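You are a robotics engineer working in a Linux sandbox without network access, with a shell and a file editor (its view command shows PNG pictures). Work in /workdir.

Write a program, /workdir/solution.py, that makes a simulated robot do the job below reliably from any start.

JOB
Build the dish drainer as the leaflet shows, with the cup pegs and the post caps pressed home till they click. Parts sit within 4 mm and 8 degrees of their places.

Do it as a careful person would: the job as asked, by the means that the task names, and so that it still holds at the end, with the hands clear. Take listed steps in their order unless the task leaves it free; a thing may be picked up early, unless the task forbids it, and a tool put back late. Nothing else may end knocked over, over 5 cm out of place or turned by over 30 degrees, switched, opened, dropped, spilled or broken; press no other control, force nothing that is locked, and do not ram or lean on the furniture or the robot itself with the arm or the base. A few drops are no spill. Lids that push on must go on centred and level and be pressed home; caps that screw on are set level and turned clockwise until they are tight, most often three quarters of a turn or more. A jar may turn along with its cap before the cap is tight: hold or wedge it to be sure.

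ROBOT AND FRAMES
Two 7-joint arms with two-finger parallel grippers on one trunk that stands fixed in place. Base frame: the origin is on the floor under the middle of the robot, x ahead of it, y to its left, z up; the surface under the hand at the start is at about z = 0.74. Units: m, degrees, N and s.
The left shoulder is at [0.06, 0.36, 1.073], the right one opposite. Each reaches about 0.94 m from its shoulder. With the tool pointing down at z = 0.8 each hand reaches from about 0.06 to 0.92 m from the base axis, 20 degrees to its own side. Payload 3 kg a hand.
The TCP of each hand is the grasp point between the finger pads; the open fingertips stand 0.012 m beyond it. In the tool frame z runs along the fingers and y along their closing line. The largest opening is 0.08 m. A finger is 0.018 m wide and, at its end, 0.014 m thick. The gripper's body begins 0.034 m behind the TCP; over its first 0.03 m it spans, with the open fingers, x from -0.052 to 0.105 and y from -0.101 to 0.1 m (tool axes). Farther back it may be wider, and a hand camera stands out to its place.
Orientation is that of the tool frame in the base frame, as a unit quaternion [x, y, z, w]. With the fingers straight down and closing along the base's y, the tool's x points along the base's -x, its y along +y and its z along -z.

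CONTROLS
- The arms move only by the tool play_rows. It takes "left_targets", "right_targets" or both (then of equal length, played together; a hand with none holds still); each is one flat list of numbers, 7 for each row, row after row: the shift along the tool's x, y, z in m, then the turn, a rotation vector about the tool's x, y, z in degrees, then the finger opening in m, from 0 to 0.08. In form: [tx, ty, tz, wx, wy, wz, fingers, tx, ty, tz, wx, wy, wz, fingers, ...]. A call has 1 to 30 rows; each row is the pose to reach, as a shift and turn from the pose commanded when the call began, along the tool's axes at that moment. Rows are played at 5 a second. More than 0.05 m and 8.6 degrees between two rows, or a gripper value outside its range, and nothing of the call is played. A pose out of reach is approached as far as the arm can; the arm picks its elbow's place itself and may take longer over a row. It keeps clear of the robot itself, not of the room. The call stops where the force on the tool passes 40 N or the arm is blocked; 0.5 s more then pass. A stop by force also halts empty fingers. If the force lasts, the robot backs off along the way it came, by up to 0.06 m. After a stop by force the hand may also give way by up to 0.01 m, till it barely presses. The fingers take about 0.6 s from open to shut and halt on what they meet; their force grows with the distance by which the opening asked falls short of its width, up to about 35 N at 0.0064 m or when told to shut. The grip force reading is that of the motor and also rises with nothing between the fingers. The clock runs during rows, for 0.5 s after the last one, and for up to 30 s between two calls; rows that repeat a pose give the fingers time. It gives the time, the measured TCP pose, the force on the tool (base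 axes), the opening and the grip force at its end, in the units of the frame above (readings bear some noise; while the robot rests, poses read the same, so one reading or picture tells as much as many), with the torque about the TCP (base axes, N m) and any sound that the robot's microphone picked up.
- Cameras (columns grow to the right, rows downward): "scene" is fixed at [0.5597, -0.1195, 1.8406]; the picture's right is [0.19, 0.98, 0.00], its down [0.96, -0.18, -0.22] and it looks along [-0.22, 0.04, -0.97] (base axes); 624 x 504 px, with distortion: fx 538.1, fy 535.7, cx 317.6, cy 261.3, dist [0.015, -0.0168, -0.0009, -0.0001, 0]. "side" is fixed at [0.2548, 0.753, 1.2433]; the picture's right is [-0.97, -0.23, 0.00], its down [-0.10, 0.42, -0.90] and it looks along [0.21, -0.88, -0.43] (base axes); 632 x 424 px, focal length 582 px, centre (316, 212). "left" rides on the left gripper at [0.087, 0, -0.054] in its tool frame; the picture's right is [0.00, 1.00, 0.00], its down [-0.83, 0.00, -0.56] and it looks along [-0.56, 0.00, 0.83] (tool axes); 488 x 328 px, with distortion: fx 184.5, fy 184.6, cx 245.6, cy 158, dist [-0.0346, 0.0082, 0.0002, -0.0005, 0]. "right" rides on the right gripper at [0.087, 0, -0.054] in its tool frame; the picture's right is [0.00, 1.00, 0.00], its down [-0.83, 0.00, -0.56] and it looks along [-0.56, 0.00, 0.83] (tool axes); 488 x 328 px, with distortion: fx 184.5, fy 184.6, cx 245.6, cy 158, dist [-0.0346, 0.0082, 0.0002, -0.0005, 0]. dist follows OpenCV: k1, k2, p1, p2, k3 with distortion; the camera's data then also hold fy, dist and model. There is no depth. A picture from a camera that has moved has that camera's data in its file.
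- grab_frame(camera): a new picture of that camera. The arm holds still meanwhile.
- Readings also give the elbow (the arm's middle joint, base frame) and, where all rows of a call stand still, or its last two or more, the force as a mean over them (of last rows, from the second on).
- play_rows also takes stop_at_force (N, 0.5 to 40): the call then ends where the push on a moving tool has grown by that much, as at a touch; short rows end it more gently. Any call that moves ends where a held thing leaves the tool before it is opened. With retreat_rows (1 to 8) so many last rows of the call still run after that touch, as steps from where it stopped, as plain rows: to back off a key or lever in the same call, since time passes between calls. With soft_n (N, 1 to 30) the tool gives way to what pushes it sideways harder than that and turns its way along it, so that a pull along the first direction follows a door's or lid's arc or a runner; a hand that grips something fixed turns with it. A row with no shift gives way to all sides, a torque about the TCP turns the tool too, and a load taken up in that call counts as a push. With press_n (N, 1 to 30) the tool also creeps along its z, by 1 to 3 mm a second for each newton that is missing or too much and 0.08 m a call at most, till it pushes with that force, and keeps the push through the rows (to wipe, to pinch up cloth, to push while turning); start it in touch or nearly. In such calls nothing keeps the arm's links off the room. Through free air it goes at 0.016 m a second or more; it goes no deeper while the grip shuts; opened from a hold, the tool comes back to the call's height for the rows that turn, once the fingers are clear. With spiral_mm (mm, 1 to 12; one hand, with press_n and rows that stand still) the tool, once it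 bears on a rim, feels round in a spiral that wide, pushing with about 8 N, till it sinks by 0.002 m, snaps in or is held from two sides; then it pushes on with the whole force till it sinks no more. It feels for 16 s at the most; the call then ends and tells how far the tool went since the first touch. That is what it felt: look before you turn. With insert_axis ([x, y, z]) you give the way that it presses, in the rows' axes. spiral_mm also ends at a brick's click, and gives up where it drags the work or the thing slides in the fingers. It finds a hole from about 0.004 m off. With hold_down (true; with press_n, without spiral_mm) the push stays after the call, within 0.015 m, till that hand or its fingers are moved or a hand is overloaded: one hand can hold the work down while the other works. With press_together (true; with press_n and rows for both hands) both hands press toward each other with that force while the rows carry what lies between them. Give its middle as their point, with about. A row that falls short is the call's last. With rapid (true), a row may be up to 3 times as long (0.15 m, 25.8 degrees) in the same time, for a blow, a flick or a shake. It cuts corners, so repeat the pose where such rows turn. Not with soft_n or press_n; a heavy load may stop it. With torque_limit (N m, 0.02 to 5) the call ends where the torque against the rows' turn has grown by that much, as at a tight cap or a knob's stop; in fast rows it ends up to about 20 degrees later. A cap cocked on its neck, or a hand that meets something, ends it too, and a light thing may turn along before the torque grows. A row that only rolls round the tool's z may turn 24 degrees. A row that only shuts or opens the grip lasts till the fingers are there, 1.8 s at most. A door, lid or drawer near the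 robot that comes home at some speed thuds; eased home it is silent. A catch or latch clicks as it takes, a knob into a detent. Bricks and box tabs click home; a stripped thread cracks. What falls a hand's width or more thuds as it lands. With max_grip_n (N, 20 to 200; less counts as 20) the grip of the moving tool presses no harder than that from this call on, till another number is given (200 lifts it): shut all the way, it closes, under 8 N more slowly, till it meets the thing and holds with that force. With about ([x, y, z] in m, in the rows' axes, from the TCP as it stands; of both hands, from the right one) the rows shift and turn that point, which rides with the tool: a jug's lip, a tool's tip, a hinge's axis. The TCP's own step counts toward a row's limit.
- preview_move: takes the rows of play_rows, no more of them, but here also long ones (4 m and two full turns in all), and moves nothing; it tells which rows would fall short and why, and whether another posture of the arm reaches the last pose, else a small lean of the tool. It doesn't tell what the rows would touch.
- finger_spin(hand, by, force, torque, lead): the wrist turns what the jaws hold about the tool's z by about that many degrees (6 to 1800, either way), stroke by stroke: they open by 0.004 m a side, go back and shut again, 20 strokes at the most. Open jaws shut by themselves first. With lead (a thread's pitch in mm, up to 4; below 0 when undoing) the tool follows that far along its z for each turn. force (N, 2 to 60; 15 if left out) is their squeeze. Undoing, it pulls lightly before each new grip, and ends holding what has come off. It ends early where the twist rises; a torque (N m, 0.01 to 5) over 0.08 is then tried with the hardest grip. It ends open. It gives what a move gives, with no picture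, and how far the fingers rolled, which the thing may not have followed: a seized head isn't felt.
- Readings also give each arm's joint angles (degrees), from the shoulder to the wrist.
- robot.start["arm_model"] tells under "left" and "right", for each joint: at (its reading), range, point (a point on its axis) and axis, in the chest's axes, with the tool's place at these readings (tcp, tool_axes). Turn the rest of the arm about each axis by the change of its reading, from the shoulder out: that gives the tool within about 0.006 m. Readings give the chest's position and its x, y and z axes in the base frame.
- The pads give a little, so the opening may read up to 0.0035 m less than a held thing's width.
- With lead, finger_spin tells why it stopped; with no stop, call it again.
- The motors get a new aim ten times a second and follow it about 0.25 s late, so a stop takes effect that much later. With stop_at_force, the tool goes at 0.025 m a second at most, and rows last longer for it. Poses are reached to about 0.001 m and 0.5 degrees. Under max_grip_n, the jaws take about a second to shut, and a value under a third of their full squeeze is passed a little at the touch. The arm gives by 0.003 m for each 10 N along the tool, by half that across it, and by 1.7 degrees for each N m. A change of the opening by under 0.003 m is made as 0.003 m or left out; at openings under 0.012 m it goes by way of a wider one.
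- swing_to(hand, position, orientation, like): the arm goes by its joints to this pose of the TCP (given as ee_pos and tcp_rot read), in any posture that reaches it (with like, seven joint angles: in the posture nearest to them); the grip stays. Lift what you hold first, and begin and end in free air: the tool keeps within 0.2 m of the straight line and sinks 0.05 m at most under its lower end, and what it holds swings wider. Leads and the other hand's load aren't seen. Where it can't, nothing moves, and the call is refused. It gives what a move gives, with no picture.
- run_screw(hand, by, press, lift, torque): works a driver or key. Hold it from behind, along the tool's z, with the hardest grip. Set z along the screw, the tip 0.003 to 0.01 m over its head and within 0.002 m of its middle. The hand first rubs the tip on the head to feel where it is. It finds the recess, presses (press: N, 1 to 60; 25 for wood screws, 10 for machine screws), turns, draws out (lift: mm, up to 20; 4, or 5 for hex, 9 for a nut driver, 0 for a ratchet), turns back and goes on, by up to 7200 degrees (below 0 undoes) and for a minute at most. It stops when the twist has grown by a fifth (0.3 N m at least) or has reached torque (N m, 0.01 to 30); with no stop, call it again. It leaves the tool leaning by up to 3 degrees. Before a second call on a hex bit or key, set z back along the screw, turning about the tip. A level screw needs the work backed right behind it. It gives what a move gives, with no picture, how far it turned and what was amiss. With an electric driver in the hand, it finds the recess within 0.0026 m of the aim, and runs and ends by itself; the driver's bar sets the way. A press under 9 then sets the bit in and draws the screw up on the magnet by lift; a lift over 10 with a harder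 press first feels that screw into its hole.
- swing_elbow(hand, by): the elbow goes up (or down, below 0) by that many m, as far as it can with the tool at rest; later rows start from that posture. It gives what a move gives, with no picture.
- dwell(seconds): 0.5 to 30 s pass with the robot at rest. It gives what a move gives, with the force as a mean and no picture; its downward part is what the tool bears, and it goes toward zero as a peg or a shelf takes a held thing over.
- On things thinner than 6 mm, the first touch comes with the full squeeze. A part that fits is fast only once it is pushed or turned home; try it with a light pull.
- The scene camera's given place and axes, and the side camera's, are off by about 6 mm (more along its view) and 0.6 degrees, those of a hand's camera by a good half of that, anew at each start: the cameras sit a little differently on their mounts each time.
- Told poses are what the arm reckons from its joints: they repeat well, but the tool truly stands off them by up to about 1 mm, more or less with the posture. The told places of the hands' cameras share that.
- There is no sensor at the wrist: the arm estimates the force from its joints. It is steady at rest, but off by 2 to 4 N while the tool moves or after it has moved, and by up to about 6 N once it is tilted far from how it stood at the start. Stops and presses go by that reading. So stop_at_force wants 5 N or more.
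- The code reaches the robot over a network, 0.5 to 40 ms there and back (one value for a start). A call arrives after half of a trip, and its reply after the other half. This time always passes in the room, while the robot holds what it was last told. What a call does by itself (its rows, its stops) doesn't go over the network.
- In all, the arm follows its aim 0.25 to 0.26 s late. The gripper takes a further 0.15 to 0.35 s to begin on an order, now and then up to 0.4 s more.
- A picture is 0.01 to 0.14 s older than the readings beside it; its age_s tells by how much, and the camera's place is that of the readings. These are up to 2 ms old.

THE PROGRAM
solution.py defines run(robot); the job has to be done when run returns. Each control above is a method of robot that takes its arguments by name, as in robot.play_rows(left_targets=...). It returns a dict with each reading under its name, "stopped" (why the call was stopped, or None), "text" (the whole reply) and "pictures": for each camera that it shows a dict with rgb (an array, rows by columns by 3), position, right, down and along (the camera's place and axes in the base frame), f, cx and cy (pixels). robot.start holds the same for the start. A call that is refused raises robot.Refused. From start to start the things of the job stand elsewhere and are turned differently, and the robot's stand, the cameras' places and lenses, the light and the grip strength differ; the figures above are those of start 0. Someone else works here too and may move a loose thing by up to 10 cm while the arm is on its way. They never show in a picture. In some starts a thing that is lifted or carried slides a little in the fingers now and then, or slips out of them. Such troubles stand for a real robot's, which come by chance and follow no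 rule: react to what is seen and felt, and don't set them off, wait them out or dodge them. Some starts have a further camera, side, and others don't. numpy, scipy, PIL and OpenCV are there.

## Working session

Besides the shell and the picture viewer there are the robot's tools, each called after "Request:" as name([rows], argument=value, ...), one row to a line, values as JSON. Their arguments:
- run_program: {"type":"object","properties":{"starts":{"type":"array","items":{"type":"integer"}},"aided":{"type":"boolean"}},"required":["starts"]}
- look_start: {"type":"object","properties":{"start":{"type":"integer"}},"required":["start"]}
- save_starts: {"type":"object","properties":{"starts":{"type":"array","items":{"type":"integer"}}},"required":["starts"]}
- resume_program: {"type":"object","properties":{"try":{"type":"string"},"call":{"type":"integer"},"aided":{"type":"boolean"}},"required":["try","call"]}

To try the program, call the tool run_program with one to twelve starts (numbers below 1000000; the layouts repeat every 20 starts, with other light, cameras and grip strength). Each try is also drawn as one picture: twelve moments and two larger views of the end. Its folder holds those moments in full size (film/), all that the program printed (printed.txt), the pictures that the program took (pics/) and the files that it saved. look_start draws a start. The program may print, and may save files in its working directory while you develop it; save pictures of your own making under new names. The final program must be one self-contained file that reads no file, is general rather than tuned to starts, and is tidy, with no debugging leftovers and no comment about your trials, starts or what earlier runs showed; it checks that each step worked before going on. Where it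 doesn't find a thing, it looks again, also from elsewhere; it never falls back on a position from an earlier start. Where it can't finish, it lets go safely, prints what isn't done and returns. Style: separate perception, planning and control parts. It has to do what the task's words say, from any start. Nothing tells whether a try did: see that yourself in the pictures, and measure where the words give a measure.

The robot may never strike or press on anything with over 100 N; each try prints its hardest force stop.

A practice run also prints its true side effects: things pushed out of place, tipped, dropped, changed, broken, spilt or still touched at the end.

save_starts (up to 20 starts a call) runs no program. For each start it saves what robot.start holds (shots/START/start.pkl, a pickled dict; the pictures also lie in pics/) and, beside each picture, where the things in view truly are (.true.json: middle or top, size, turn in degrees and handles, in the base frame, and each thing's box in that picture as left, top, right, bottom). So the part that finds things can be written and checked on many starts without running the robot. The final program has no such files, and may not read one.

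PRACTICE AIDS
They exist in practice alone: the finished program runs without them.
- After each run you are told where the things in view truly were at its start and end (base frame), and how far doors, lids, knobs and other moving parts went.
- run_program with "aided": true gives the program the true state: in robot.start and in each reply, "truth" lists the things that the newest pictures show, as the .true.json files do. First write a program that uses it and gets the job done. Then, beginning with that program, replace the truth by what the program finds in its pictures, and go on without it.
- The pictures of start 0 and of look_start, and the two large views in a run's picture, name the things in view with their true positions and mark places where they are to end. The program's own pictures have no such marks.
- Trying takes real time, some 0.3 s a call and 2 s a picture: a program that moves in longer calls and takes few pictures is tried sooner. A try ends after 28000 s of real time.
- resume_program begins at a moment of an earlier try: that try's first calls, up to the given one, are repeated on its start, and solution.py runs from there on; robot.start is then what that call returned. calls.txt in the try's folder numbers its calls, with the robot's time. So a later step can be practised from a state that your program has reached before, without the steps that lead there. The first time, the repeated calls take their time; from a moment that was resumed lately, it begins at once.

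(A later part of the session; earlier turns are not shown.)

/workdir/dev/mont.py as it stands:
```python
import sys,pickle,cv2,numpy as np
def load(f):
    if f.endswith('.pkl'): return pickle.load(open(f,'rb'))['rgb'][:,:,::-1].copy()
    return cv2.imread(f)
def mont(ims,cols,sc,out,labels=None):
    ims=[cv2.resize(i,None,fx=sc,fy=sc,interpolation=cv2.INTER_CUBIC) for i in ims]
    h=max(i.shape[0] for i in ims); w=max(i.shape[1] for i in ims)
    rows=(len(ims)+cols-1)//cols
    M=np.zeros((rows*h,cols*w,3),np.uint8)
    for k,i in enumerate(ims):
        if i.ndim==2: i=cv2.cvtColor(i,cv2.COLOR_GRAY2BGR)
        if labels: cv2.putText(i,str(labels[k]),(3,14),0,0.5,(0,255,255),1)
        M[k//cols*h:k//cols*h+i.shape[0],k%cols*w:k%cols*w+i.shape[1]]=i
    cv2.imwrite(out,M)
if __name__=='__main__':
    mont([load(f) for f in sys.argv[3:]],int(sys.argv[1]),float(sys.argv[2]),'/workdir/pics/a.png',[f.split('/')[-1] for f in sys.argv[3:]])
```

View /workdir/pics/a.png

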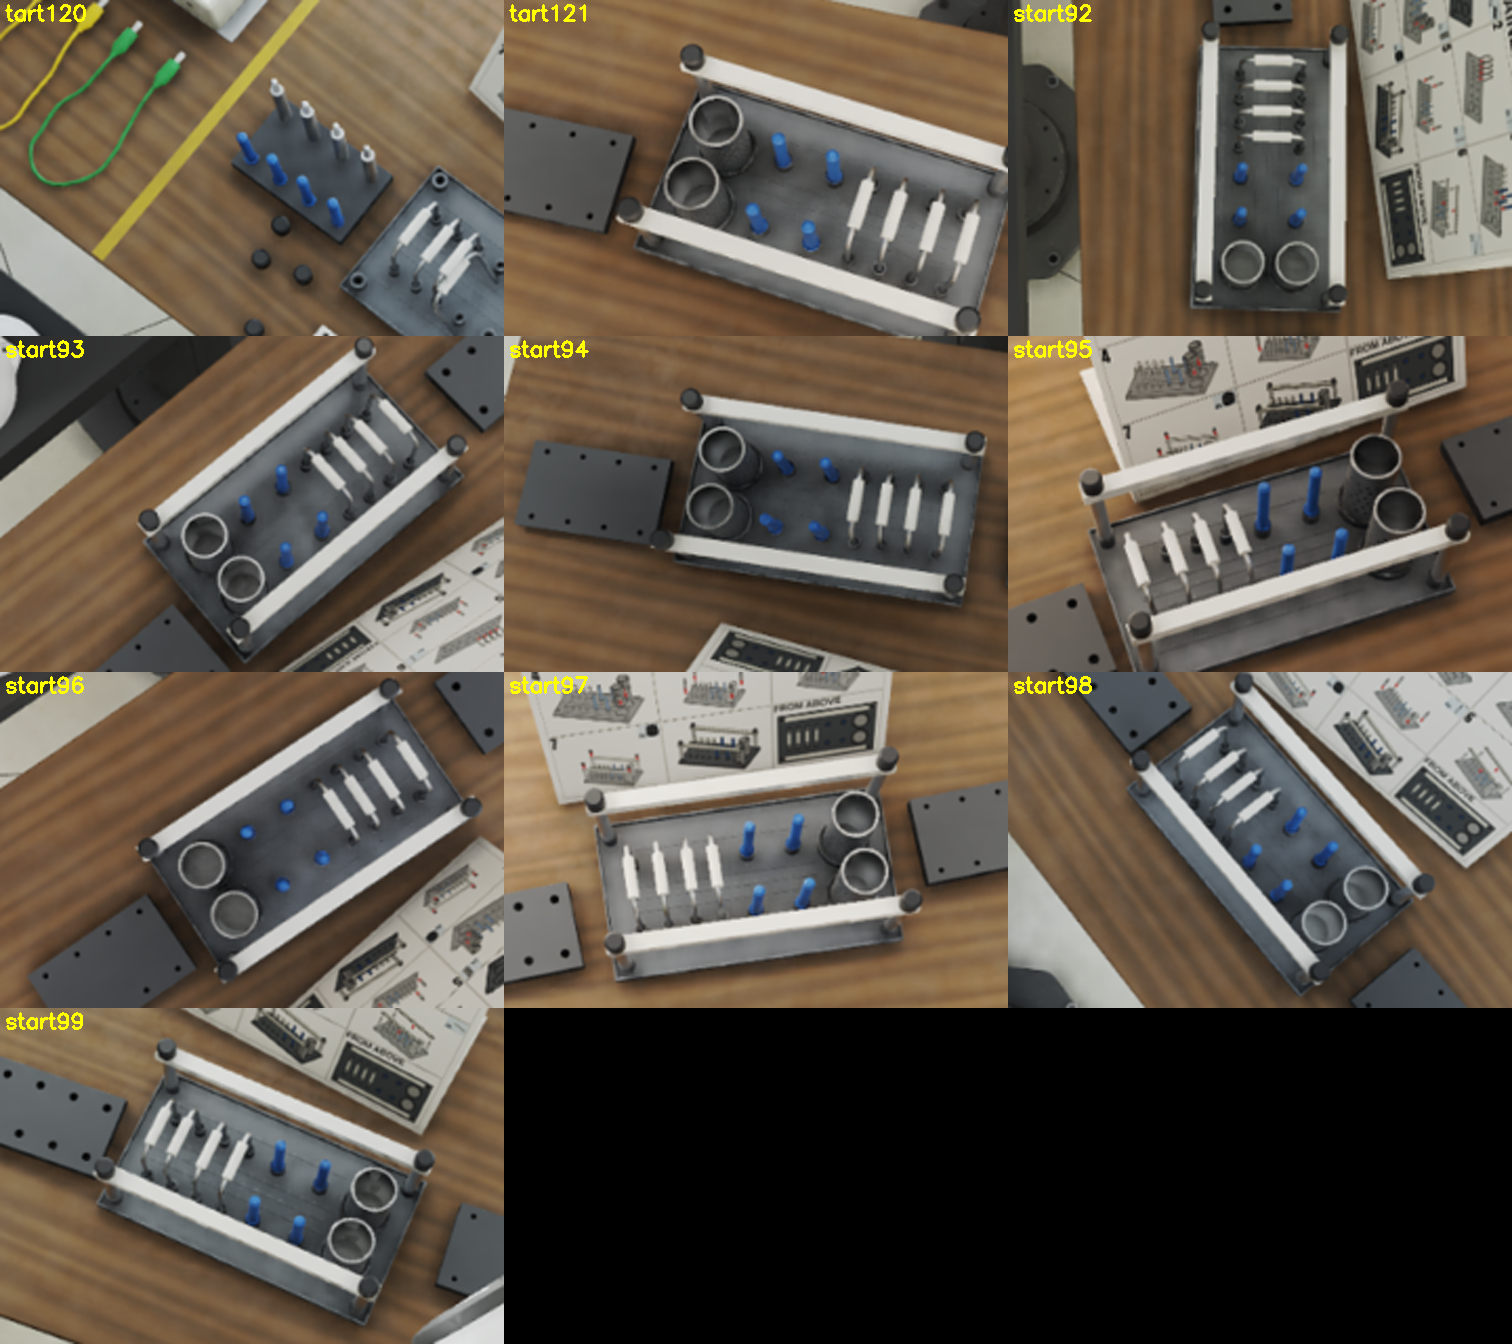

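View /workdir/runs/059_start120/film.png

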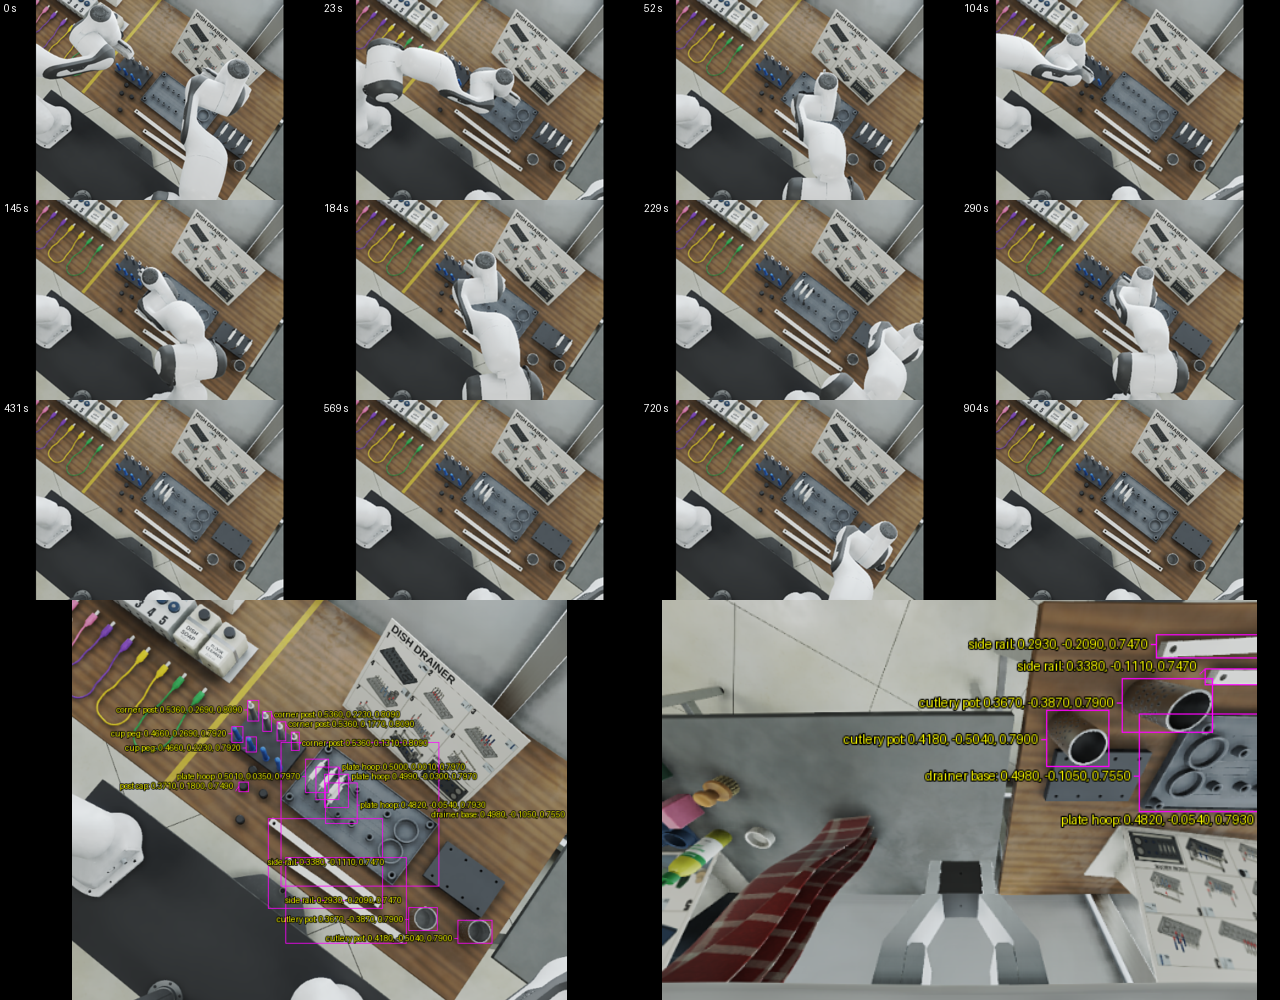

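```bash
cd /workdir && P=runs/059_start120/pics; python3 dev/mont.py 4 0.85 $P/133_right.png $P/136_right.png $P/140_right.png $P/143_right.png $P/146_right.png $P/149_right.png $P/152_right.png $P/154_right.png $P/161_right.png $P/164_right.png $P/166_right.png $P/169_right.png $P/173_right.png $P/175_right.png $P/178_right.png $P/180_right.png; cat dev/p3_world.py
```

```text
def best_views(views, place, count=2):
    """The views that show a place most sharply."""
    point = place[None, :3, 3]
    views = [view for view in views if view.sees(point, view.cover(()))[0]]
    return sorted(views, key=lambda view: -view.merit(point[0]))[:count]


def sits_at(shape, place, slot):
    """Whether a part at this pose is down in its seat."""
    x, y, z = carry(inverse(slot) @ place, [0, 0, 0.01]) - (0, 0, 0.01)
    turn = wrap(heading(place) - heading(slot), 180) if shape.symmetry else 0
    level = shape is not RAIL or abs(place[2, 1]) * 0.165 < 0.004
    return np.hypot(x, y) < 0.004 and abs(z) < 0.004 and abs(turn) < 4 and tilt(place) < 9 and level


def between(one, other):
    """The level gap between two things."""
    return cKDTree(one.tops[:, :2]).query(other.tops[:, :2])[0].min()


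class Thing:
    """A shape at a pose, with the model and support by which it was found, and its seat in the drainer."""

    def __init__(self, shape, place, model=None, support=1.0, seat=None):
        self.shape, self.pose, self.model, self.support, self.seat = shape, place, model or shape, support, seat
        self.trapped = self.hopeless = False

    @property
    def fallen(self):
        return tilt(self.pose) > 10

    @property
    def middle(self):
        return carry(self.pose, [0, 0, self.shape.height / 2])

    @property
    def points(self):
        return carry(self.pose, self.shape.points)

    @property
    def solids(self):
        return [carry(self.pose, solid) for solid in self.shape.solids]

    @property
    def tops(self):
        return highest(self.points) if self.fallen else carry(self.pose, self.shape.tops)

    def rest_on_table(self):
        """Set it on the table's top, if it has been measured to stand about there or to lie below it."""
        if self.shape not in IN_RACK and not self.fallen and self.pose[2, 3] < TABLE + 0.006:
            self.pose = at_height(upright(self.pose), TABLE)
        self.pose = shifted(self.pose, z=max(TABLE - self.points[:, 2].min(), 0))

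    def overlaps(self, others):
        """Whether it shares ground with any of the others."""
        if any(other.shape is self.shape and apart(self.pose, other.pose) < 0.02 for other in others):
            return True
        ground = cKDTree(np.concatenate([other.tops[:, :2] for other in others]))
        return (ground.query(self.tops[::3, :2])[0] < 0.005).mean() > 0.3


class World:
    """What is known of the table: the base, the racks, the leaflet, the loose parts, the built ones (with
    their poses on the base), the highest that other things (the clutter) may stand, and the bench: the
    bare stretch of the table that belongs to this job."""

    def __init__(self, base):
        self.base, self.racks, self.loose, self.hands = base, [], [], []
        self.built, self.holes, self.first_views = {}, {}, []
        self.table = self.bench = np.ones(table_grid(CELL, 0).shape[:2], bool)
        self.clutter = self.leaflet = np.zeros((0, 3))

    def slot(self, shape, index):
        """Where a part is to go; rails and caps follow the pins of the posts as these were measured."""
        place = ON_BASE[shape][index]
        posts = {RAIL: (2 * index, 2 * index + 1), CAP: (index,)}.get(shape, ())
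        if posts and all((POST, post) in self.built for post in posts):
            pins = np.array([carry(self.built[POST, post], [0, 0, POST.height]) for post in posts])
            x, y, _ = pins[-1] - pins[0]
            place = pose(*pins.mean(0)[:2], place[2, 3], -np.degrees(np.arctan2(x, y)))
        return self.base @ place

    def open_slots(self, shape):
        return [index for index in range(len(ON_BASE[shape])) if (shape, index) not in self.built]

    def free_holes(self, shape):
        return [hole for hole in self.holes.get(shape, ())
                if all(part.fallen or apart(hole, part.pose) > 0.01 for part in self.loose)]

    def fitted(self, shape, index, place):
        self.built[shape, index] = inverse(self.base) @ (place if shape is POST else self.slot(shape, index))

    def take_in(self, part):
        """Enter a part that was found: as built, if it sits in a place that needs no click."""
        for index in self.open_slots(part.shape) if HANDLING[part.shape].margin else ():
            if sits_at(part.shape, part.pose, self.slot(part.shape, index)):
                self.fitted(part.shape, index, part.pose)
                return
        self.loose.append(part)

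    def parts(self, shape):
        return [part for part in self.loose if part.shape is shape and not part.hopeless]

    def strays(self, shape):
        """The parts to be retrieved before another one of this shape is fitted."""
        return [part for part in self.loose if not part.hopeless and (
            part.trapped or (part.fallen and (part.shape is shape or self.on_base(pose(*part.middle)))))]

    def movable(self, part):
        """The other loose parts that can be taken out of this part's way."""
        return [other for other in self.loose if other is not part and not (other.fallen or other.hopeless)]

    def part_in(self, seat):
        return Thing(seat[0], self.base @ self.built[seat], seat=seat)

    def things(self, *left_out):
        loose = [thing for thing in self.hands + self.loose if thing not in left_out]
        return [Thing(BASE, self.base)] + self.racks + [self.part_in(seat) for seat in self.built] + loose

    def solids(self, *left_out):
        return [solid for thing in self.things(*left_out) for solid in thing.solids]

    def tops(self, *left_out):
        return np.concatenate([self.leaflet] + [thing.tops for thing in self.things(*left_out)])

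    def changed(self, gone=(), come=()):
        """The world as it would be with some loose parts gone and others come."""
        scene = copy.copy(self)
        scene.loose = [part for part in self.loose if part not in gone] + list(come)
        return scene

    def loosened(self):
        """The world with those built parts counted as loose that can simply be lifted out again."""
        held = {(RAIL, index // 2) for shape, index in self.built if shape is CAP}
        held |= {(POST, 2 * index + end) for shape, index in self.built if shape is RAIL for end in (0, 1)}
        free = [(shape, index) for shape, index in self.built if HANDLING[shape].margin and (shape, index) not in held]
        scene = self.changed(come=[self.part_in(seat) for seat in free])
        scene.built = {seat: place for seat, place in self.built.items() if seat not in free}
        return scene

    def at_step(self, shape):
        """The world as it will be when the parts of this shape are due."""
        done = ORDER[:ORDER.index(shape)]
        later = self.changed([part for part in self.loose if part.shape in done])
        later.built = {(kind, index): place for kind in done for index, place in enumerate(ON_BASE[kind])}
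        later.built.update(self.built)
        return later

    def on_table(self, points):
        return self.table[cells(points)]

    def on_base(self, place, margin=0.0):
        return (np.abs(difference(self.base, place)[:2]) < BASE.box[0, 1, :2] + margin).all()

    def is_printed(self, point):
        """Whether a point lies under the leaflet, whose pictures show the parts too."""
        return cKDTree(self.leaflet[:, :2]).query(point[:2])[0] < 0.006

    def standing(self, views, guess, radius):
        """A thing that stands on the table within the radius of a guess, as these views show it."""
        shape, near = guess.shape, best_views(views, pose(*guess.middle))
        variants = nudges((-1.5, 0, 1.5)) if shape.symmetry else nudges()
        found = fit(near, shape, guess.pose, None, self.solids(guess), radius, variants)
        return Thing(shape, found.pose, support=found.support * (found.count > 30))

    def seated(self, views, part):
        """The fit of a part that should sit in its place on the base."""
        shape = part.shape
        model = shape.sunk(0.019) if shape in IN_RACK else shape
        return fit(views, model, part.pose, SEATED, self.solids(part), 0.002, leanings(shape), 0.01)

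    def candidates(self, views, shape):
        """Unknown things on the table that look like this shape, the most alike first."""
        known = self.things()
        guesses = [Thing(shape, place) for place in spot_standing(views, shape, 20 if shape.symmetry else 60)]
        things = [self.standing(views, guess, 0.006) for guess in guesses
                  if self.on_table(guess.middle[None])[0] and not self.is_printed(guess.middle)
                  and not guess.overlaps(known)]
        return sorted(things, key=lambda thing: -thing.support)

    def find_racks(self, views):
        """Find each rack together with the parts that stand in it."""
        plates = [plate.pose @ pose(yaw=turn) for plate in self.candidates(views, RACK)[:6] for turn in (0, 180)]
        for kinds in ((HOOP,), (PEG, POST)):
            rack = stocked_rack(*kinds)
            fits = [fit(best_views(views, plate, 3), rack, plate, radius=0.005) for plate in plates]
            best = max(fits, key=lambda found: found.support, default=None)
            note('rack', best, [round(float(f.support), 2) for f in fits])  # DEBUG
            if best and best.support > 0.63 and not self.parts(kinds[0]):
                self.racks.append(Thing(RACK, best.pose))
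                parts = [Thing(kind, best.pose @ place) for kind in kinds for place in IN_RACK[kind]]
                self.holes.update({kind: [part.pose for part in parts] for kind in kinds})
                self.loose += parts

    def find_leaflet(self, views):
        """Find the leaflet; if it does not show clearly, it counts as clutter."""
        guesses = [guess for guess in spot_standing(views, LEAFLET, 30)
                   if difference(self.base, guess)[0] > 0.1 and self.on_table(carry(guess, [(0.1, 0, 0)]))[0]]
        fits = [fit(best_views(views, guess, 5), LEAFLET, guess, radius=0.02) for guess in guesses[:3]]
        best = max(fits, key=lambda found: found.support, default=None)
        note('leaflet', best, [round(float(f.support), 2) for f in fits])  # DEBUG
        if best and best.support > 0.4:
            self.leaflet = Thing(LEAFLET, best.pose).tops

    def admit(self, part, support):
        """Enter a standing part, if one like it is missed and it shows with this support."""
        if part.shape in self.missing() and part.support > support and not part.overlaps(self.things()):
            note(part.shape.name, part.pose, round(part.support, 2))  # DEBUG
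            self.loose.append(part)

    def screens(self, *left_out):
        """The solids of the parts, which may hide a fallen one."""
        return [solid for thing in self.things(*left_out) if thing.shape not in (BASE, RACK) for solid in thing.solids]

    def refresh(self, views, centre):
        """Follow the parts on the table near a place, which a falling part may have shifted."""
        for part in self.loose:
            if part.shape.mark and not part.fallen and np.linalg.norm((part.middle - centre)[:2]) < 0.25:
                variants = nudges((-4, -2, 0, 2, 4)) if part.shape is RAIL else nudges()
                near = best_views(views, part.pose, 3)
                found = fit(near, part.shape, part.pose, None, self.solids(part), 0.015, variants)
                if found.support > 0.65 and found.count > 40:
                    part.pose = found.pose

    def fits_in_holes(self, views, shape):
        """Fits for a part that has dropped into a rack's holes or into a place on the base."""
        holes = self.free_holes(shape) + [self.slot(shape, index) for index in self.open_slots(shape)]
        model = shape.sunk(0.019) if shape in IN_RACK else shape
        for hole in holes:
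            near = best_views(views, shifted(hole, z=shape.height), 4)
            if len(near) > 1:
                found = fit(near, model, hole, SEATED * (1, 1, 6, 1, 1, 1), self.solids(), 0.002, leanings(shape))
                if found.support > 0.72 or not self.on_base(hole) or self.is_new(model, found):
                    yield found, model

    def fits_by_signs(self, views, shape, centre, radius):
        """Fits for a part that lies anyhow within the radius of the centre."""
        others = np.r_[self.clutter, self.leaflet]
        clutter, masks = cKDTree(others[others[:, 2] > TABLE + 0.035, :2]), self.screens()
        screens = self.screens(*self.parts(RAIL)) if shape is not RAIL else masks
        for sign, (heights, most) in itertools.product(SIGNS[shape], ((LYING_HEIGHTS, 9), (PERCHED_HEIGHTS, 6))):
            reach = radius + sign.mark.points.max() + 0.01
            area = np.repeat(centre[:2], 2) + np.array([-1, 1, -1, 1]) * reach
            marks = [mark for mark in spot(views, sign.mark, heights, 80, area, masks)
                     if self.on_table(mark[None, :3, 3])[0] and clutter.query(mark[:2, 3])[0] > CELL]
            for mark in marks[:most]:
                near = best_views(views, mark, 4)
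                if len(near) > 1:
                    found = follow_sign(near, sign, mark, screens)
                    sure = found.support > 0.75 and not self.on_base(mark)
                    if found.count > 130 and (sure or (found.support > 0.5 and self.is_new(sign.model, found))):
                        yield found, sign.model

    def is_new(self, model, found):
        """Whether the edges of a fit were not there when the table was first surveyed."""
        before = fit(best_views(self.first_views, found.pose, 4), model, found.pose, SEATED)
        return before.support < 0.5 * found.support

    def bears(self, part, doubt):
        """Whether the table or one of the job's things bears the part, and it is no picture on the leaflet."""
        foot = part.points[:, 2].min()
        under = any(between(part, thing) < 0.01 for thing in self.things())
        return foot > TABLE - doubt and (foot < TABLE + doubt + 0.006 or under) and not self.is_printed(part.middle)

    def find_stray(self, views, shape, centre, radius, doubt):
        """Parts of this shape that may be near a place, in whatever pose, the likeliest first.

        The doubt is the error in height that these views may leave.
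        """
        taken, strays = [thing.middle for thing in self.things() if thing.shape is shape], []
        fits = [*self.fits_in_holes(views, shape), *self.fits_by_signs(views, shape, centre, radius)]
        for found, model in sorted(fits, key=lambda entry: -entry[0].support * min(entry[0].count, 100)):
            part = Thing(shape, found.pose, model, found.support)
            anew = all(np.linalg.norm(part.middle - other) > 0.015 for other in taken)
            sound = found.support > 0.55 and found.count > 40 and self.bears(part, doubt)
            if found.support > 0.5: note('   stray', shape.name, part.middle, round(tilt(part.pose)), round(found.support, 2), found.count, anew, sound)  # DEBUG
            if anew and sound and np.linalg.norm((part.middle - centre)[:2]) < 1.5 * radius:
                part.rest_on_table()
                strays.append(part)
                taken.append(part.middle)
        return strays

    def missing(self):
        return [shape for shape in ORDER if len(self.parts(shape)) < len(self.open_slots(shape))]

    def survey(self, views):
        """Map the table, and find what is still missed, if it shows beyond doubt."""
        self.first_views = views
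        self.table, heights = map_table(views, self.base)
        self.find_leaflet(views)
        if len(self.racks) < 2:
            self.find_racks(views)
        for shape in self.missing():
            for part in self.candidates(views, shape) if shape.mark else ():
                self.admit(part, 0.77)
        grid = table_grid(CELL, TABLE + heights)
        tops = self.tops()[:, :2]
        known = cKDTree(self.tops(*self.parts(CAP))[:, :2]).query(grid[..., :2])[0] < 0.03
        self.clutter = grid[~known & (heights > 0.035)]
        bare = (heights == 0) | (cKDTree(tops).query(grid[..., :2])[0] < 0.03)
        self.bench = self.table & bare & (grid[..., 1] < tops[:, 1].max() + 0.05)
```

View /workdir/pics/a.png

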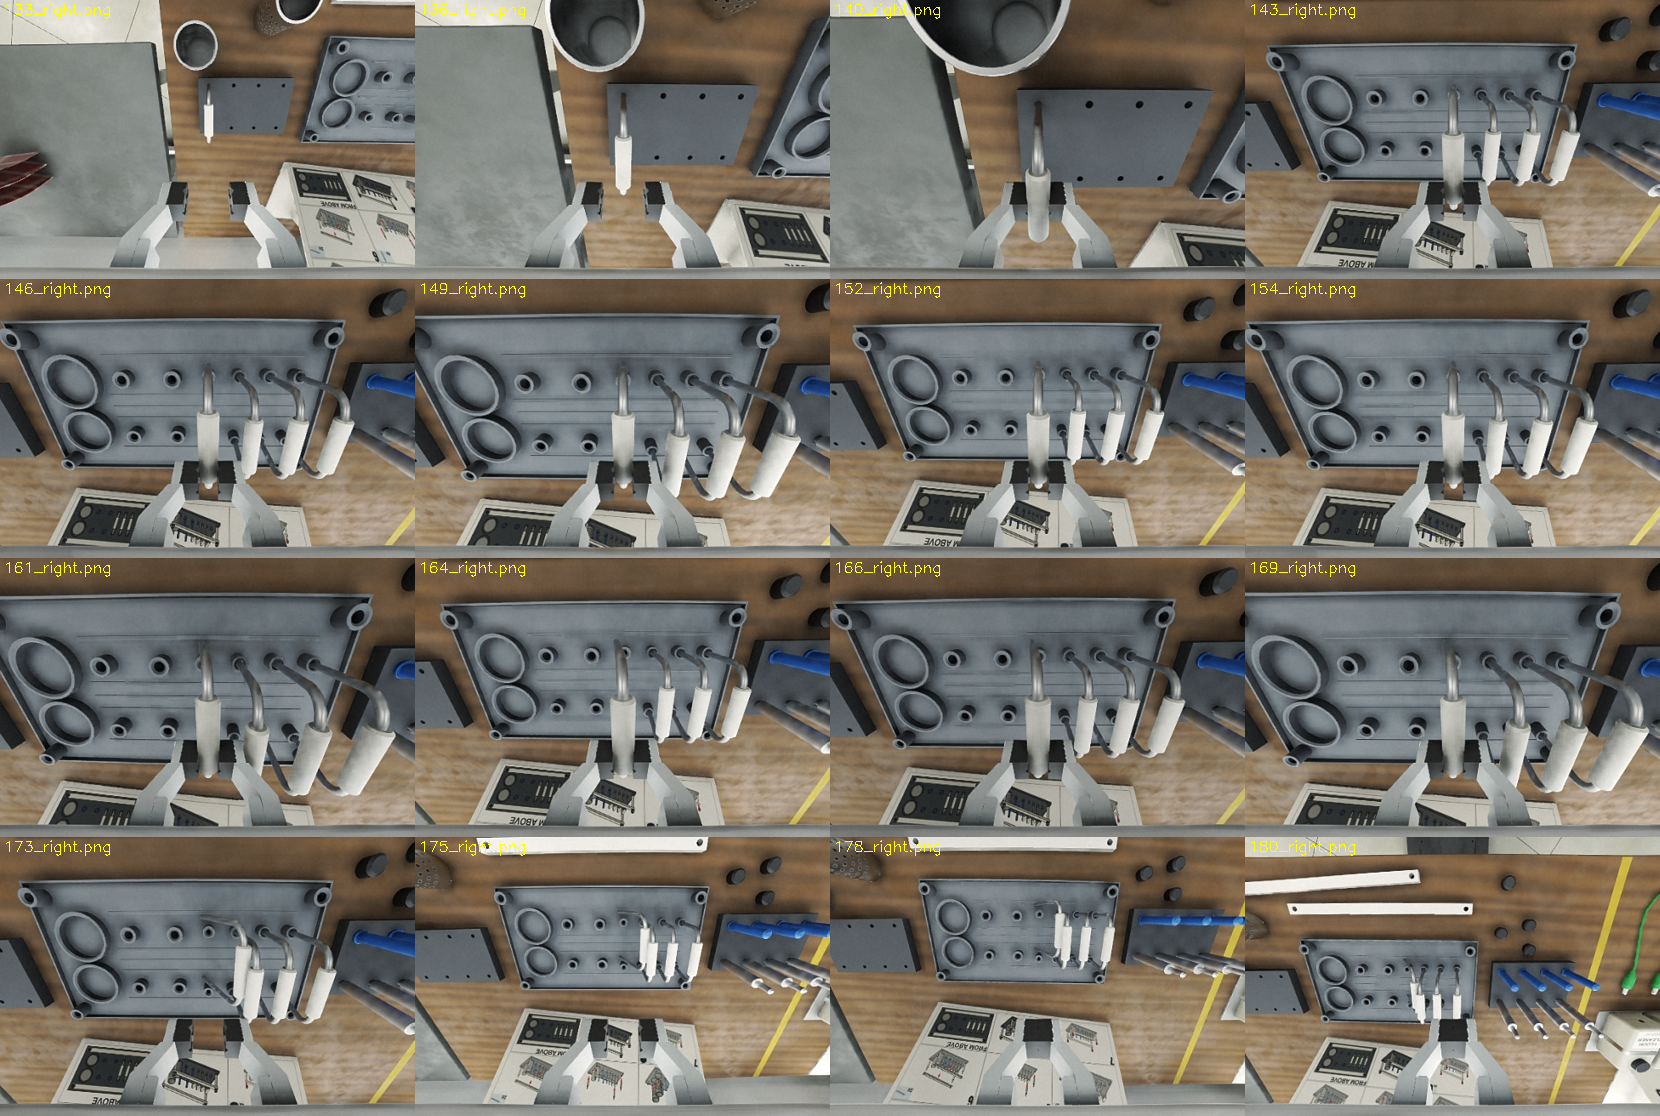

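```bash
cd /workdir && cat dev/p2_perception.py
```

```text
# ---------------------------------------------------------------------------
# Perception
# ---------------------------------------------------------------------------

Fit = namedtuple("Fit", "pose support count")

# How far a thing may be off a guess: its shift in m and its turn in degrees.
FLAT = np.array([0.02, 0.02, 1e-5, 1e-3, 1e-3, 10.0])
ROUND = np.array([0.02, 0.02, 1e-5, 1e-3, 1e-3, 1e-3])
LOOSE = np.array([0.02, 0.02, 0.006, 0.7, 0.7, 5.0])
SEATED = np.array([0.001, 0.001, 0.0005, 2.0, 2.0, 1.0])
GAMMA = 2.2
TABLE_AREA = (0.14, 0.96, -0.82, 0.58)
CELL = 0.01
LYING_HEIGHTS, PERCHED_HEIGHTS = spaced(0.005, 0.04, 0.004), spaced(0.047, 0.14, 0.008)


class View:
    """A picture with its camera. Its own fingers, at this opening, and the links of the arms hide some of it."""

    def __init__(self, picture, mount=np.eye(4), opening=None, links=()):
        axes = np.column_stack([picture["right"], picture["down"], picture["along"]])
        self.told = np.eye(4)
        self.told[:3, :3] = Rotation.from_matrix(axes).as_matrix()
        self.told[:3, 3] = picture["position"]
        self.rgb = picture["rgb"].astype(np.float32)
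        self.light = (self.rgb / 255) ** GAMMA
        self.size = np.array(self.rgb.shape[1::-1])
        self.focal = np.array([picture["f"], picture.get("fy", picture["f"])])
        self.centre = np.array([picture["cx"], picture["cy"]])
        self.distortion = picture.get("dist", np.zeros(5))
        self.opening, self.links = opening, links
        self.remount(mount)

    def remount(self, mount):
        self.frame = self.told @ mount
        self.eye = self.frame[:3, 3]
        self.free = np.zeros(self.rgb.shape[:2], np.uint8)
        self.free[4:-4, 4:-4] = 1
        for link in self.links:
            self.paint(self.free, link, 0)
        if self.opening is not None:
            palm = np.array([[-0.02, -0.1, -0.04], [0.019, 0.1, -0.034]])
            for box in [*finger_boxes(self.opening), palm]:
                self.paint(self.free, carry(self.tool, list(itertools.product(*box.T))), 0)

    def align(self, seen, place):
        """Move the camera so that a thing, which it saw at one pose, shows at the other."""
        self.remount(inverse(self.told) @ place @ inverse(seen) @ self.frame)

    @property
    def tool(self):
        return self.told @ inverse(CAMERA)

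    def project(self, points, frame=None):
        frame = self.frame if frame is None else frame
        local = (points - frame[:3, 3]) @ frame[:3, :3]
        flat = np.clip(local[..., :2] / np.maximum(local[..., 2:], 1e-4), -3, 3)
        x, y = flat[..., 0], flat[..., 1]
        k1, k2, p1, p2, k3 = self.distortion
        r2 = np.minimum(x * x + y * y, 4)
        gain = 1 + r2 * (k1 + r2 * (k2 + r2 * k3))
        bent = np.stack([x * gain + 2 * p1 * x * y + p2 * (r2 + 2 * x * x),
                         y * gain + p1 * (r2 + 2 * y * y) + 2 * p2 * x * y], -1)
        return bent * self.focal + self.centre

    def depth(self, points):
        return (points - self.eye) @ self.frame[:3, 2]

    def merit(self, points):
        """How well it shows the ground at these points: pixels to a mm, less for a slanting look."""
        rays = self.eye - points
        distance = np.linalg.norm(rays, axis=-1)
        return self.focal[0] * MM / distance * (rays[..., 2] / distance) ** 3

    def paint(self, image, solid, value):
        """Fill the outline of a convex solid, with a small margin."""
        solid = solid[self.depth(solid) > 0.005]
        if len(solid):
            hull = cv2.convexHull(np.round(self.project(solid)).astype(np.int32))
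            cv2.fillConvexPoly(image, hull, value)
            cv2.polylines(image, [hull], True, value, 3)

    def cover(self, solids):
        """For each pixel, the depth of the nearest of these solids."""
        nearest = np.where(self.free, np.inf, -np.inf).astype(np.float32)
        for solid in solids:
            layer = np.full(nearest.shape, np.inf, np.float32)
            self.paint(layer, solid, float(self.depth(solid).min()))
            np.minimum(nearest, layer, out=nearest)
        return nearest

    def sees(self, points, cover):
        pixels = np.clip(np.round(self.project(points)), 0, self.size - 1).astype(int)
        depth = self.depth(points)
        return (depth > 0.02) & (cover[pixels[:, 1], pixels[:, 0]] > depth - 0.01)

    def sample(self, pixels, image=None):
        image = self.rgb if image is None else image
        return cv2.remap(image, pixels.astype(np.float32), None, cv2.INTER_CUBIC)

    def visible_edges(self, shape, place, cover):
        """The model's edge points in view, with their pixels and inward normals in the picture."""
        edges = shape.edges(carry(inverse(place), self.eye))
        edges = chosen(edges, self.sees(carry(place, edges.points), cover))
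        pixels = self.project(carry(place, edges.points))
        along = self.project(carry(place, edges.points + edges.along * 1e-4)) - pixels
        inward = self.project(carry(place, edges.points + edges.inward * 1e-4)) - pixels
        normals = unit(along[:, ::-1] * [1, -1])
        return edges, pixels, normals * np.where((normals * inward).sum(1, keepdims=True) < 0, -1, 1)


def contrast(inner, outer, cue):
    """How strongly the colours on the two sides speak for an edge of this kind."""
    step = inner - outer
    signed = np.einsum("n...c,nc->n...", step, CUES[cue])
    unsigned = np.sqrt((step ** 2).mean(-1))
    is_any = (cue == ANY).reshape(-1, *[1] * (signed.ndim - 1))
    return np.where(is_any, unsigned, signed)


def trace(view, pixels, normals, cue, reach):
    """Along each normal: the offset of the best edge in pixels, and whether it is a clear one."""
    steps = np.arange(-reach - 1, reach + 1.01, 0.25)
    light = view.sample(pixels[:, None] + steps[:, None] * normals[:, None], view.light)
    level = np.maximum(light.mean((1, 2)), 1e-4)
    response = contrast(light[:, 6:], light[:, :-6], cue) / (GAMMA * level[:, None])
    steps = steps[3:-3]
    peaks = np.zeros(response.shape, bool)
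    peaks[:, 1:-1] = (response[:, 1:-1] >= response[:, :-2]) & (response[:, 1:-1] > response[:, 2:])
    ranked = np.where(peaks, response * np.exp(-0.5 * (steps / reach) ** 2), -np.inf)
    best, rows = np.clip(ranked.argmax(1), 1, len(steps) - 2), np.arange(len(pixels))
    before, peak, after = (response[rows, best + k] for k in (-1, 0, 1))
    offsets = steps[best] + 0.125 * (before - after) / np.minimum(before - 2 * peak + after, -1e-9)
    clear = peaks[rows, best] & (peak > 0.03 + 0.01 / level ** (1 / GAMMA))
    return np.where(clear, offsets, 0.0), clear


def adjust(residuals, values, spread):
    """One robust Gauss-Newton step on pixel residuals, with a prior that draws the values to zero."""
    now = residuals(values)
    slopes = np.stack([residuals(values + step) - now for step in np.diag(spread) * 1e-3], 1) * 1e3
    change = np.zeros(len(values))
    for scale in (2.0, 1.0, 0.5, 0.4, 0.4):
        weights = 4 / (1 + ((now + slopes @ change) / scale) ** 2)
        normal = slopes.T @ (slopes * weights[:, None]) + np.eye(len(values))
        change = -np.linalg.solve(normal, slopes.T @ (weights * now) + values / spread)
    return values + change * spread


def match(view, shape, place, cover, reach):
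    """Model points, their normals, the edge pixels found for them, and the count of points tried."""
    edges, pixels, normals = view.visible_edges(shape, place, cover)
    if not len(pixels):
        return edges.points, normals, pixels, 0
    offsets, clear = trace(view, pixels, normals, edges.cue, reach)
    found = pixels + offsets[:, None] * normals
    return edges.points[clear], normals[clear], found[clear], len(pixels)


def freed(shape):
    """The spread for a standing thing whose height is measured too."""
    return (FLAT if shape.symmetry else ROUND) + (0, 0, 0.001, 0, 0, 0)


def nudges(turns=(0,), heights=(0,)):
    return [pose(z=height, yaw=turn) for turn in turns for height in heights]


def leanings(shape):
    """The ways in which a part may lean in its holes."""
    return [pose(roll=lean) for lean in ((0, -2.5, 2.5, -5, 5) if shape is HOOP else (0,))]


def scan(views, covers, shape, guesses, shifts=np.zeros((1, 3))):
    """The guess, and its shift along its own axes, that puts the most contrast on the model's edges."""
    best_score, best = -np.inf, guesses[0]
    for place in guesses:
        total, count = np.zeros(len(shifts)), 10
        for view, cover in zip(views, covers):
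            edges, _, normals = view.visible_edges(shape, place, cover)
            if len(normals):
                keep = slice(None, None, 1 + len(normals) * len(views) // 200)
                edges, normals = chosen(edges, keep), normals[keep, None]
                pixels = view.project(carry(place, edges.points[:, None] + shifts))
                inner, outer = view.sample(pixels + 0.8 * normals), view.sample(pixels - 0.8 * normals)
                strength = contrast(inner, outer, edges.cue) / (20 + (inner + outer).mean(-1) / 2)
                total, count = total + np.tanh(3 * strength).sum(0), count + len(normals)
        if total.max() / count > best_score:
            best_score, best = total.max() / count, place @ pose(*shifts[total.argmax()])
    return best


def fit(views, shape, guess, spread=None, solids=(), radius=0.0, variants=None, pivot=0.0):
    """Refine a pose on the pictures' edges. Support is the share of visible edge that agrees.

    The search takes in level shifts up to the radius and the given variants of the guess.
    The thing turns about the point that lies at the pivot's height.
    """
    if not views:
        return Fit(guess, 0.0, 0)
    if spread is None:
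        spread = FLAT if shape.symmetry else ROUND
    solids = [solid for solid in solids if solid[:, 2].max() > guess[2, 3] + 0.02]
    covers = [view.cover(solids) for view in views]
    if radius or variants:
        pixel = np.linalg.norm(guess[:3, 3] - views[0].eye) / views[0].focal[0]
        line = np.unique(spaced(-radius, radius, np.clip(0.7 * pixel, 0.0006, 0.002)))
        shifts = lattice(line, line, [0])
        shifts = shifts[np.linalg.norm(shifts, axis=1) <= radius]
        guess = scan(views[:1], covers, shape, [guess @ variant for variant in variants or nudges()], shifts)

    def place(vector):
        return guess @ about(pivot, twist(vector))

    def residuals(vector):
        return np.concatenate([((view.project(carry(place(vector), points)) - found) * normals).sum(1)
                               for view, (points, normals, found, _) in zip(views, matches)])

    values = np.zeros(6)
    for reach in (2.5, 1.5, 1.25, 1.25):
        matches = [match(view, shape, place(values), cover, reach) for view, cover in zip(views, covers)]
        values = adjust(residuals, values, spread)
    tried = sum(entry[3] for entry in matches)
    return Fit(place(values), (np.abs(residuals(values)) < 0.8).sum() / max(tried, 1), tried)


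def fit_held(view, shape, held, least=-0.003, most=0.0):
    """A held part's pose in the tool frame, if it has swung between the pads or slid down this far."""
    handling = HANDLING[shape]
    swings = sorted(np.unique(spaced(-handling.swing, handling.swing, 1.2)), key=abs)
    slides = spaced(least, most, 0.0015) if most else [0]
    variants = [about(handling.height, pose(z=-slide, roll=swing)) for slide in slides for swing in swings]
    spread = np.array([1e-4, 3e-4, 0.002 if most else 1e-4, 1.2 if handling.swing else 0.01, 0.01, 0.01])
    # A hoop's leg is faint beside what lies behind it, so each of its swings is fitted by itself.
    model, groups = (HELD_HOOP, [[variant] for variant in variants]) if shape is HOOP else (shape, [variants])
    found = max((fit([view], model, view.tool @ held, spread, variants=group, pivot=handling.height)
                 for group in groups), key=lambda each: each.support)
    return found._replace(pose=inverse(view.tool) @ found.pose)


def table_grid(step, z, area=TABLE_AREA):
    x0, x1, y0, y1 = area
    return np.stack(np.broadcast_arrays(np.arange(x0, x1, step)[:, None], np.arange(y0, y1, step), z), -1)


def cells(points, step=CELL):
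    """The indices of these points in the table's grid."""
    first, last = np.array(TABLE_AREA[::2]), np.array(TABLE_AREA[1::2]) - step
    return tuple(np.round((np.clip(points[:, :2], first, last) - first) / step).astype(int).T)


def slope_map(views, masks, grid, cue):
    """Which way, and how clearly, the cue rises at the points of a level grid."""
    slopes, weights = 0, 1e-5
    for view, mask in zip(views, masks):
        pixels = view.project(grid)
        valid = cv2.erode(view.sample(pixels, mask), np.ones((3, 3))) * (view.depth(grid) > 0.02)
        weight = valid * view.merit(grid) ** 2
        colours = cv2.GaussianBlur(view.sample(pixels), (0, 0), 0.6)
        slope = np.stack(np.gradient(colours @ CUES[cue]))
        slopes = slopes + slope * weight / (np.linalg.norm(slope, axis=0) + 2 + 0.04 * colours.mean(-1))
        weights = weights + weight
    return (slopes / weights).astype(np.float32)


def spot(views, mark, heights, most, area=TABLE_AREA, solids=()):
    """Level poses at which a mark shows, the clearest first; what the solids hide is left out."""
    radii = np.linalg.norm(mark.points[:, :2], axis=1)
    step = 0.004 if radii.max() > 0.1 else 0.002
    half, signs = int(radii.max() / step) + 2, np.where(mark.cue == mark.cue[0], 1, -1)[:, None]
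    kernels = {}
    for turn in np.arange(-90, 90, max(2, 0.15 / radii.max())) if np.ptp(radii) > 0.005 else [0]:
        taps = np.round(carry(pose(yaw=turn), mark.points)[:, :2] / step).astype(int) + half
        kernels[turn] = np.zeros((2 * half + 1, 2 * half + 1, 2), np.float32)
        np.add.at(kernels[turn], tuple(taps.T), (carry(pose(yaw=turn), mark.inward) * signs)[:, :2] / len(taps))
    masks = [(view.cover(solids) == np.inf).astype(np.uint8) for view in views]
    ground = table_grid(step, TABLE, area)
    best, levels_and_turns = np.full(ground.shape[:2], -np.inf), np.zeros((*ground.shape[:2], 2))
    for height in heights:
        slopes = slope_map(views, masks, ground + (0, 0, height), mark.cue[0])
        for turn, kernel in kernels.items():
            score = sum(cv2.filter2D(slopes[k], -1, kernel[..., k], borderType=cv2.BORDER_CONSTANT) for k in (0, 1))
            levels_and_turns[score > best] = TABLE + height, turn
            np.maximum(best, score, out=best)
    rows, columns = np.nonzero((best > 0.15) & (best >= cv2.dilate(best, np.ones((9, 9)))))
    order = np.argsort(-best[rows, columns])[:most]
    if _LAST.get('v'): print(np.round(best[rows, columns][order], 2))  # DEBUG
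    return [pose(*ground[i, j, :2], *levels_and_turns[i, j]) for i, j in zip(rows[order], columns[order])]


def spot_standing(views, shape, most):
    """Rough poses of a thing that stands on the table."""
    return [at_height(place, TABLE) for place in spot(views, shape.mark, [shape.mark.points[0, 2]], most)]


def fit_fallen(views, model, guess, solids):
    """Refine the pose of a part that may lie in any way."""
    spread = np.array([0.003, 0.003, 0.003, 4, 4, 4 if model.symmetry else 1e-3])
    return fit(views, model, guess, spread, solids, pivot=model.height / 2)


def holes_near_foot(views, covers, place):
    """Whether a lying pot has been taken the wrong way round: its band of holes is nearer to the rim."""
    lead = 0
    for view, cover in zip(views, covers):
        for x, y, _ in circle(27, 0, count=72)[26:47]:
            lines = carry(place, [[(x, y, z) for z in spaced(low, low + 0.016, MM)] for low in (0.008, 0.076)])
            if view.sees(lines.reshape(-1, 3), cover).all():
                foot, rim = np.log(view.sample(view.project(lines)).mean(-1).clip(0) + 10).std(1)
                lead += np.tanh(20 * (foot - rim))
    return lead > 0


def follow_sign(views, sign, mark, solids):
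    """Fit a fallen part, starting from the pose at which its mark showed."""
    solids = [solid for solid in solids if solid[:, 2].max() > mark[2, 3] + 0.005]
    covers, spine = [view.cover(solids) for view in views], mark
    fine = np.array([-2.5, 0, 2.5]) * np.ptp(sign.tilts) / 112
    for model, angles, slide, rise in ((sign.core, (sign.turns, sign.tilts, [0]), sign.slide, sign.rise),
                                       (sign.core, (fine / 2, fine, [0]), 0.003, 0.0025),
                                       (sign.model, ([0], [0], sign.spins), 0.001, 0.0025)):
        guesses = [spine @ pose(0, 0, 0, *turn) @ inverse(sign.spine) for turn in lattice(*angles)]
        shifts = lattice(spaced(-slide, slide, 0.002), (-0.5, 0, 0.5), spaced(-rise, rise, 0.0025)) * (1, rise, 1)
        spine = scan(views, covers, model, guesses, shifts @ sign.spine[:3, :3].T) @ sign.spine
    found = fit_fallen(views, sign.model, spine @ inverse(sign.spine), solids)
    if sign.model is LYING_POT and holes_near_foot(views, covers, found.pose):
        return found._replace(pose=found.pose @ about(POT.height / 2, pose(roll=180)))
    return found


def find_base(view, support=0.55):
    guesses = [guess @ pose(yaw=turn) for guess in spot_standing([view], BASE, 2) for turn in (0, 180)]
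    variants = nudges((-1.5, 0, 1.5), (-0.008, 0, 0.008))
    fits = [fit([view], BASE, guess, LOOSE, (), 0.012, variants) for guess in guesses]
    best = max(fits, key=lambda found: found.support * found.count, default=None)
    return best.pose if best and best.support > support else None


def calibrate(views, base):
    """The camera's true seat on its hand and the base's pose, from several views; None if they disagree."""
    spread = np.r_[[0.004] * 3, [0.5] * 3, 0.02, 0.02, 0.003, 1e-3, 1e-3, 10, [0.0003] * 3 * len(views)]
    values = np.zeros(len(spread))
    for radius, variants in ((0.014, nudges((-1, 0, 1), spaced(-0.012, 0.012, 0.006))), (0.004, nudges())):
        place = base @ twist(values[6:12])
        singles = [fit([view], BASE, place, LOOSE, (), radius, variants) for view in views]
        bar = max(0.4, 0.75 * max(single.support for single in singles))
        matches = [(view, *match(view, BASE, single.pose, view.cover(()), 1.25)[:3])
                   for view, single in zip(views, singles) if single.support > bar]
        if len(matches) < 3:
            return None

        def residuals(vector):
            mount, place = twist(vector[:6]), base @ twist(vector[6:12])
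            return np.concatenate([
                ((view.project(carry(place, points) + slack, view.told @ mount) - found) * normals).sum(1)
                for (view, points, normals, found), slack in zip(matches, vector[12:].reshape(-1, 3))])

        for _ in range(4):
            values = adjust(residuals, values, spread)
        for view in views:
            view.remount(twist(values[:6]))
    if np.abs(values[12:]).max() > 0.0015:
        return None
    return twist(values[:6]), base @ twist(values[6:12])


def wood_mask(view, base):
    """Which pixels show the table's wood: its hue is learnt round the base, and grey on the base."""
    logs = np.log(cv2.GaussianBlur(view.rgb, (0, 0), 1.0) + 6)
    hue = logs[..., 0] - logs[..., 2]
    cover, learnt = view.cover(()), []
    for ring in (square_edge(270, 420, 0, ANY), square_edge(140, 300, 8, ANY)):
        points = carry(base, ring.points)
        points = points[view.sees(points, cover)]
        if len(points) < 20:
            return None
        learnt.append(view.sample(view.project(points)[None], hue))
    wood, grey = np.percentile(learnt[0], 70), np.median(learnt[1])
    return cv2.medianBlur((hue > grey + 0.6 * (wood - grey)).astype(np.uint8), 3) * view.free


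def map_table(views, base):
    """The table's outline, and how high something may stand on each cell of its grid.

    Space is empty wherever some camera sees wood through it.
    """
    masks = [(view, mask) for view in views if (mask := wood_mask(view, base)) is not None]
    heights = np.zeros(table_grid(CELL, 0).shape[:2])
    standing = np.ones(heights.shape, bool)
    for height in np.arange(0, 0.3, CELL):
        grid = table_grid(CELL, TABLE + height)
        empty = np.any([(view.sample(view.project(grid), mask) > 0) & (view.depth(grid) > 0.02)
                        for view, mask in masks], 0)
        if height == 0:
            _, labels, sizes, _ = cv2.connectedComponentsWithStats(empty.astype(np.uint8), connectivity=4)
            top = labels == 1 + sizes[1:, cv2.CC_STAT_AREA].argmax()
            hull = cv2.convexHull(np.argwhere(top)[:, ::-1].astype(np.int32))
            inside = cv2.fillConvexPoly(np.zeros(heights.shape, np.uint8), hull, 1)
            standing &= cv2.erode(inside, np.ones((5, 5))) > 0
        standing &= ~empty
        heights[standing] = height + CELL
    return inside > 0, heights
```

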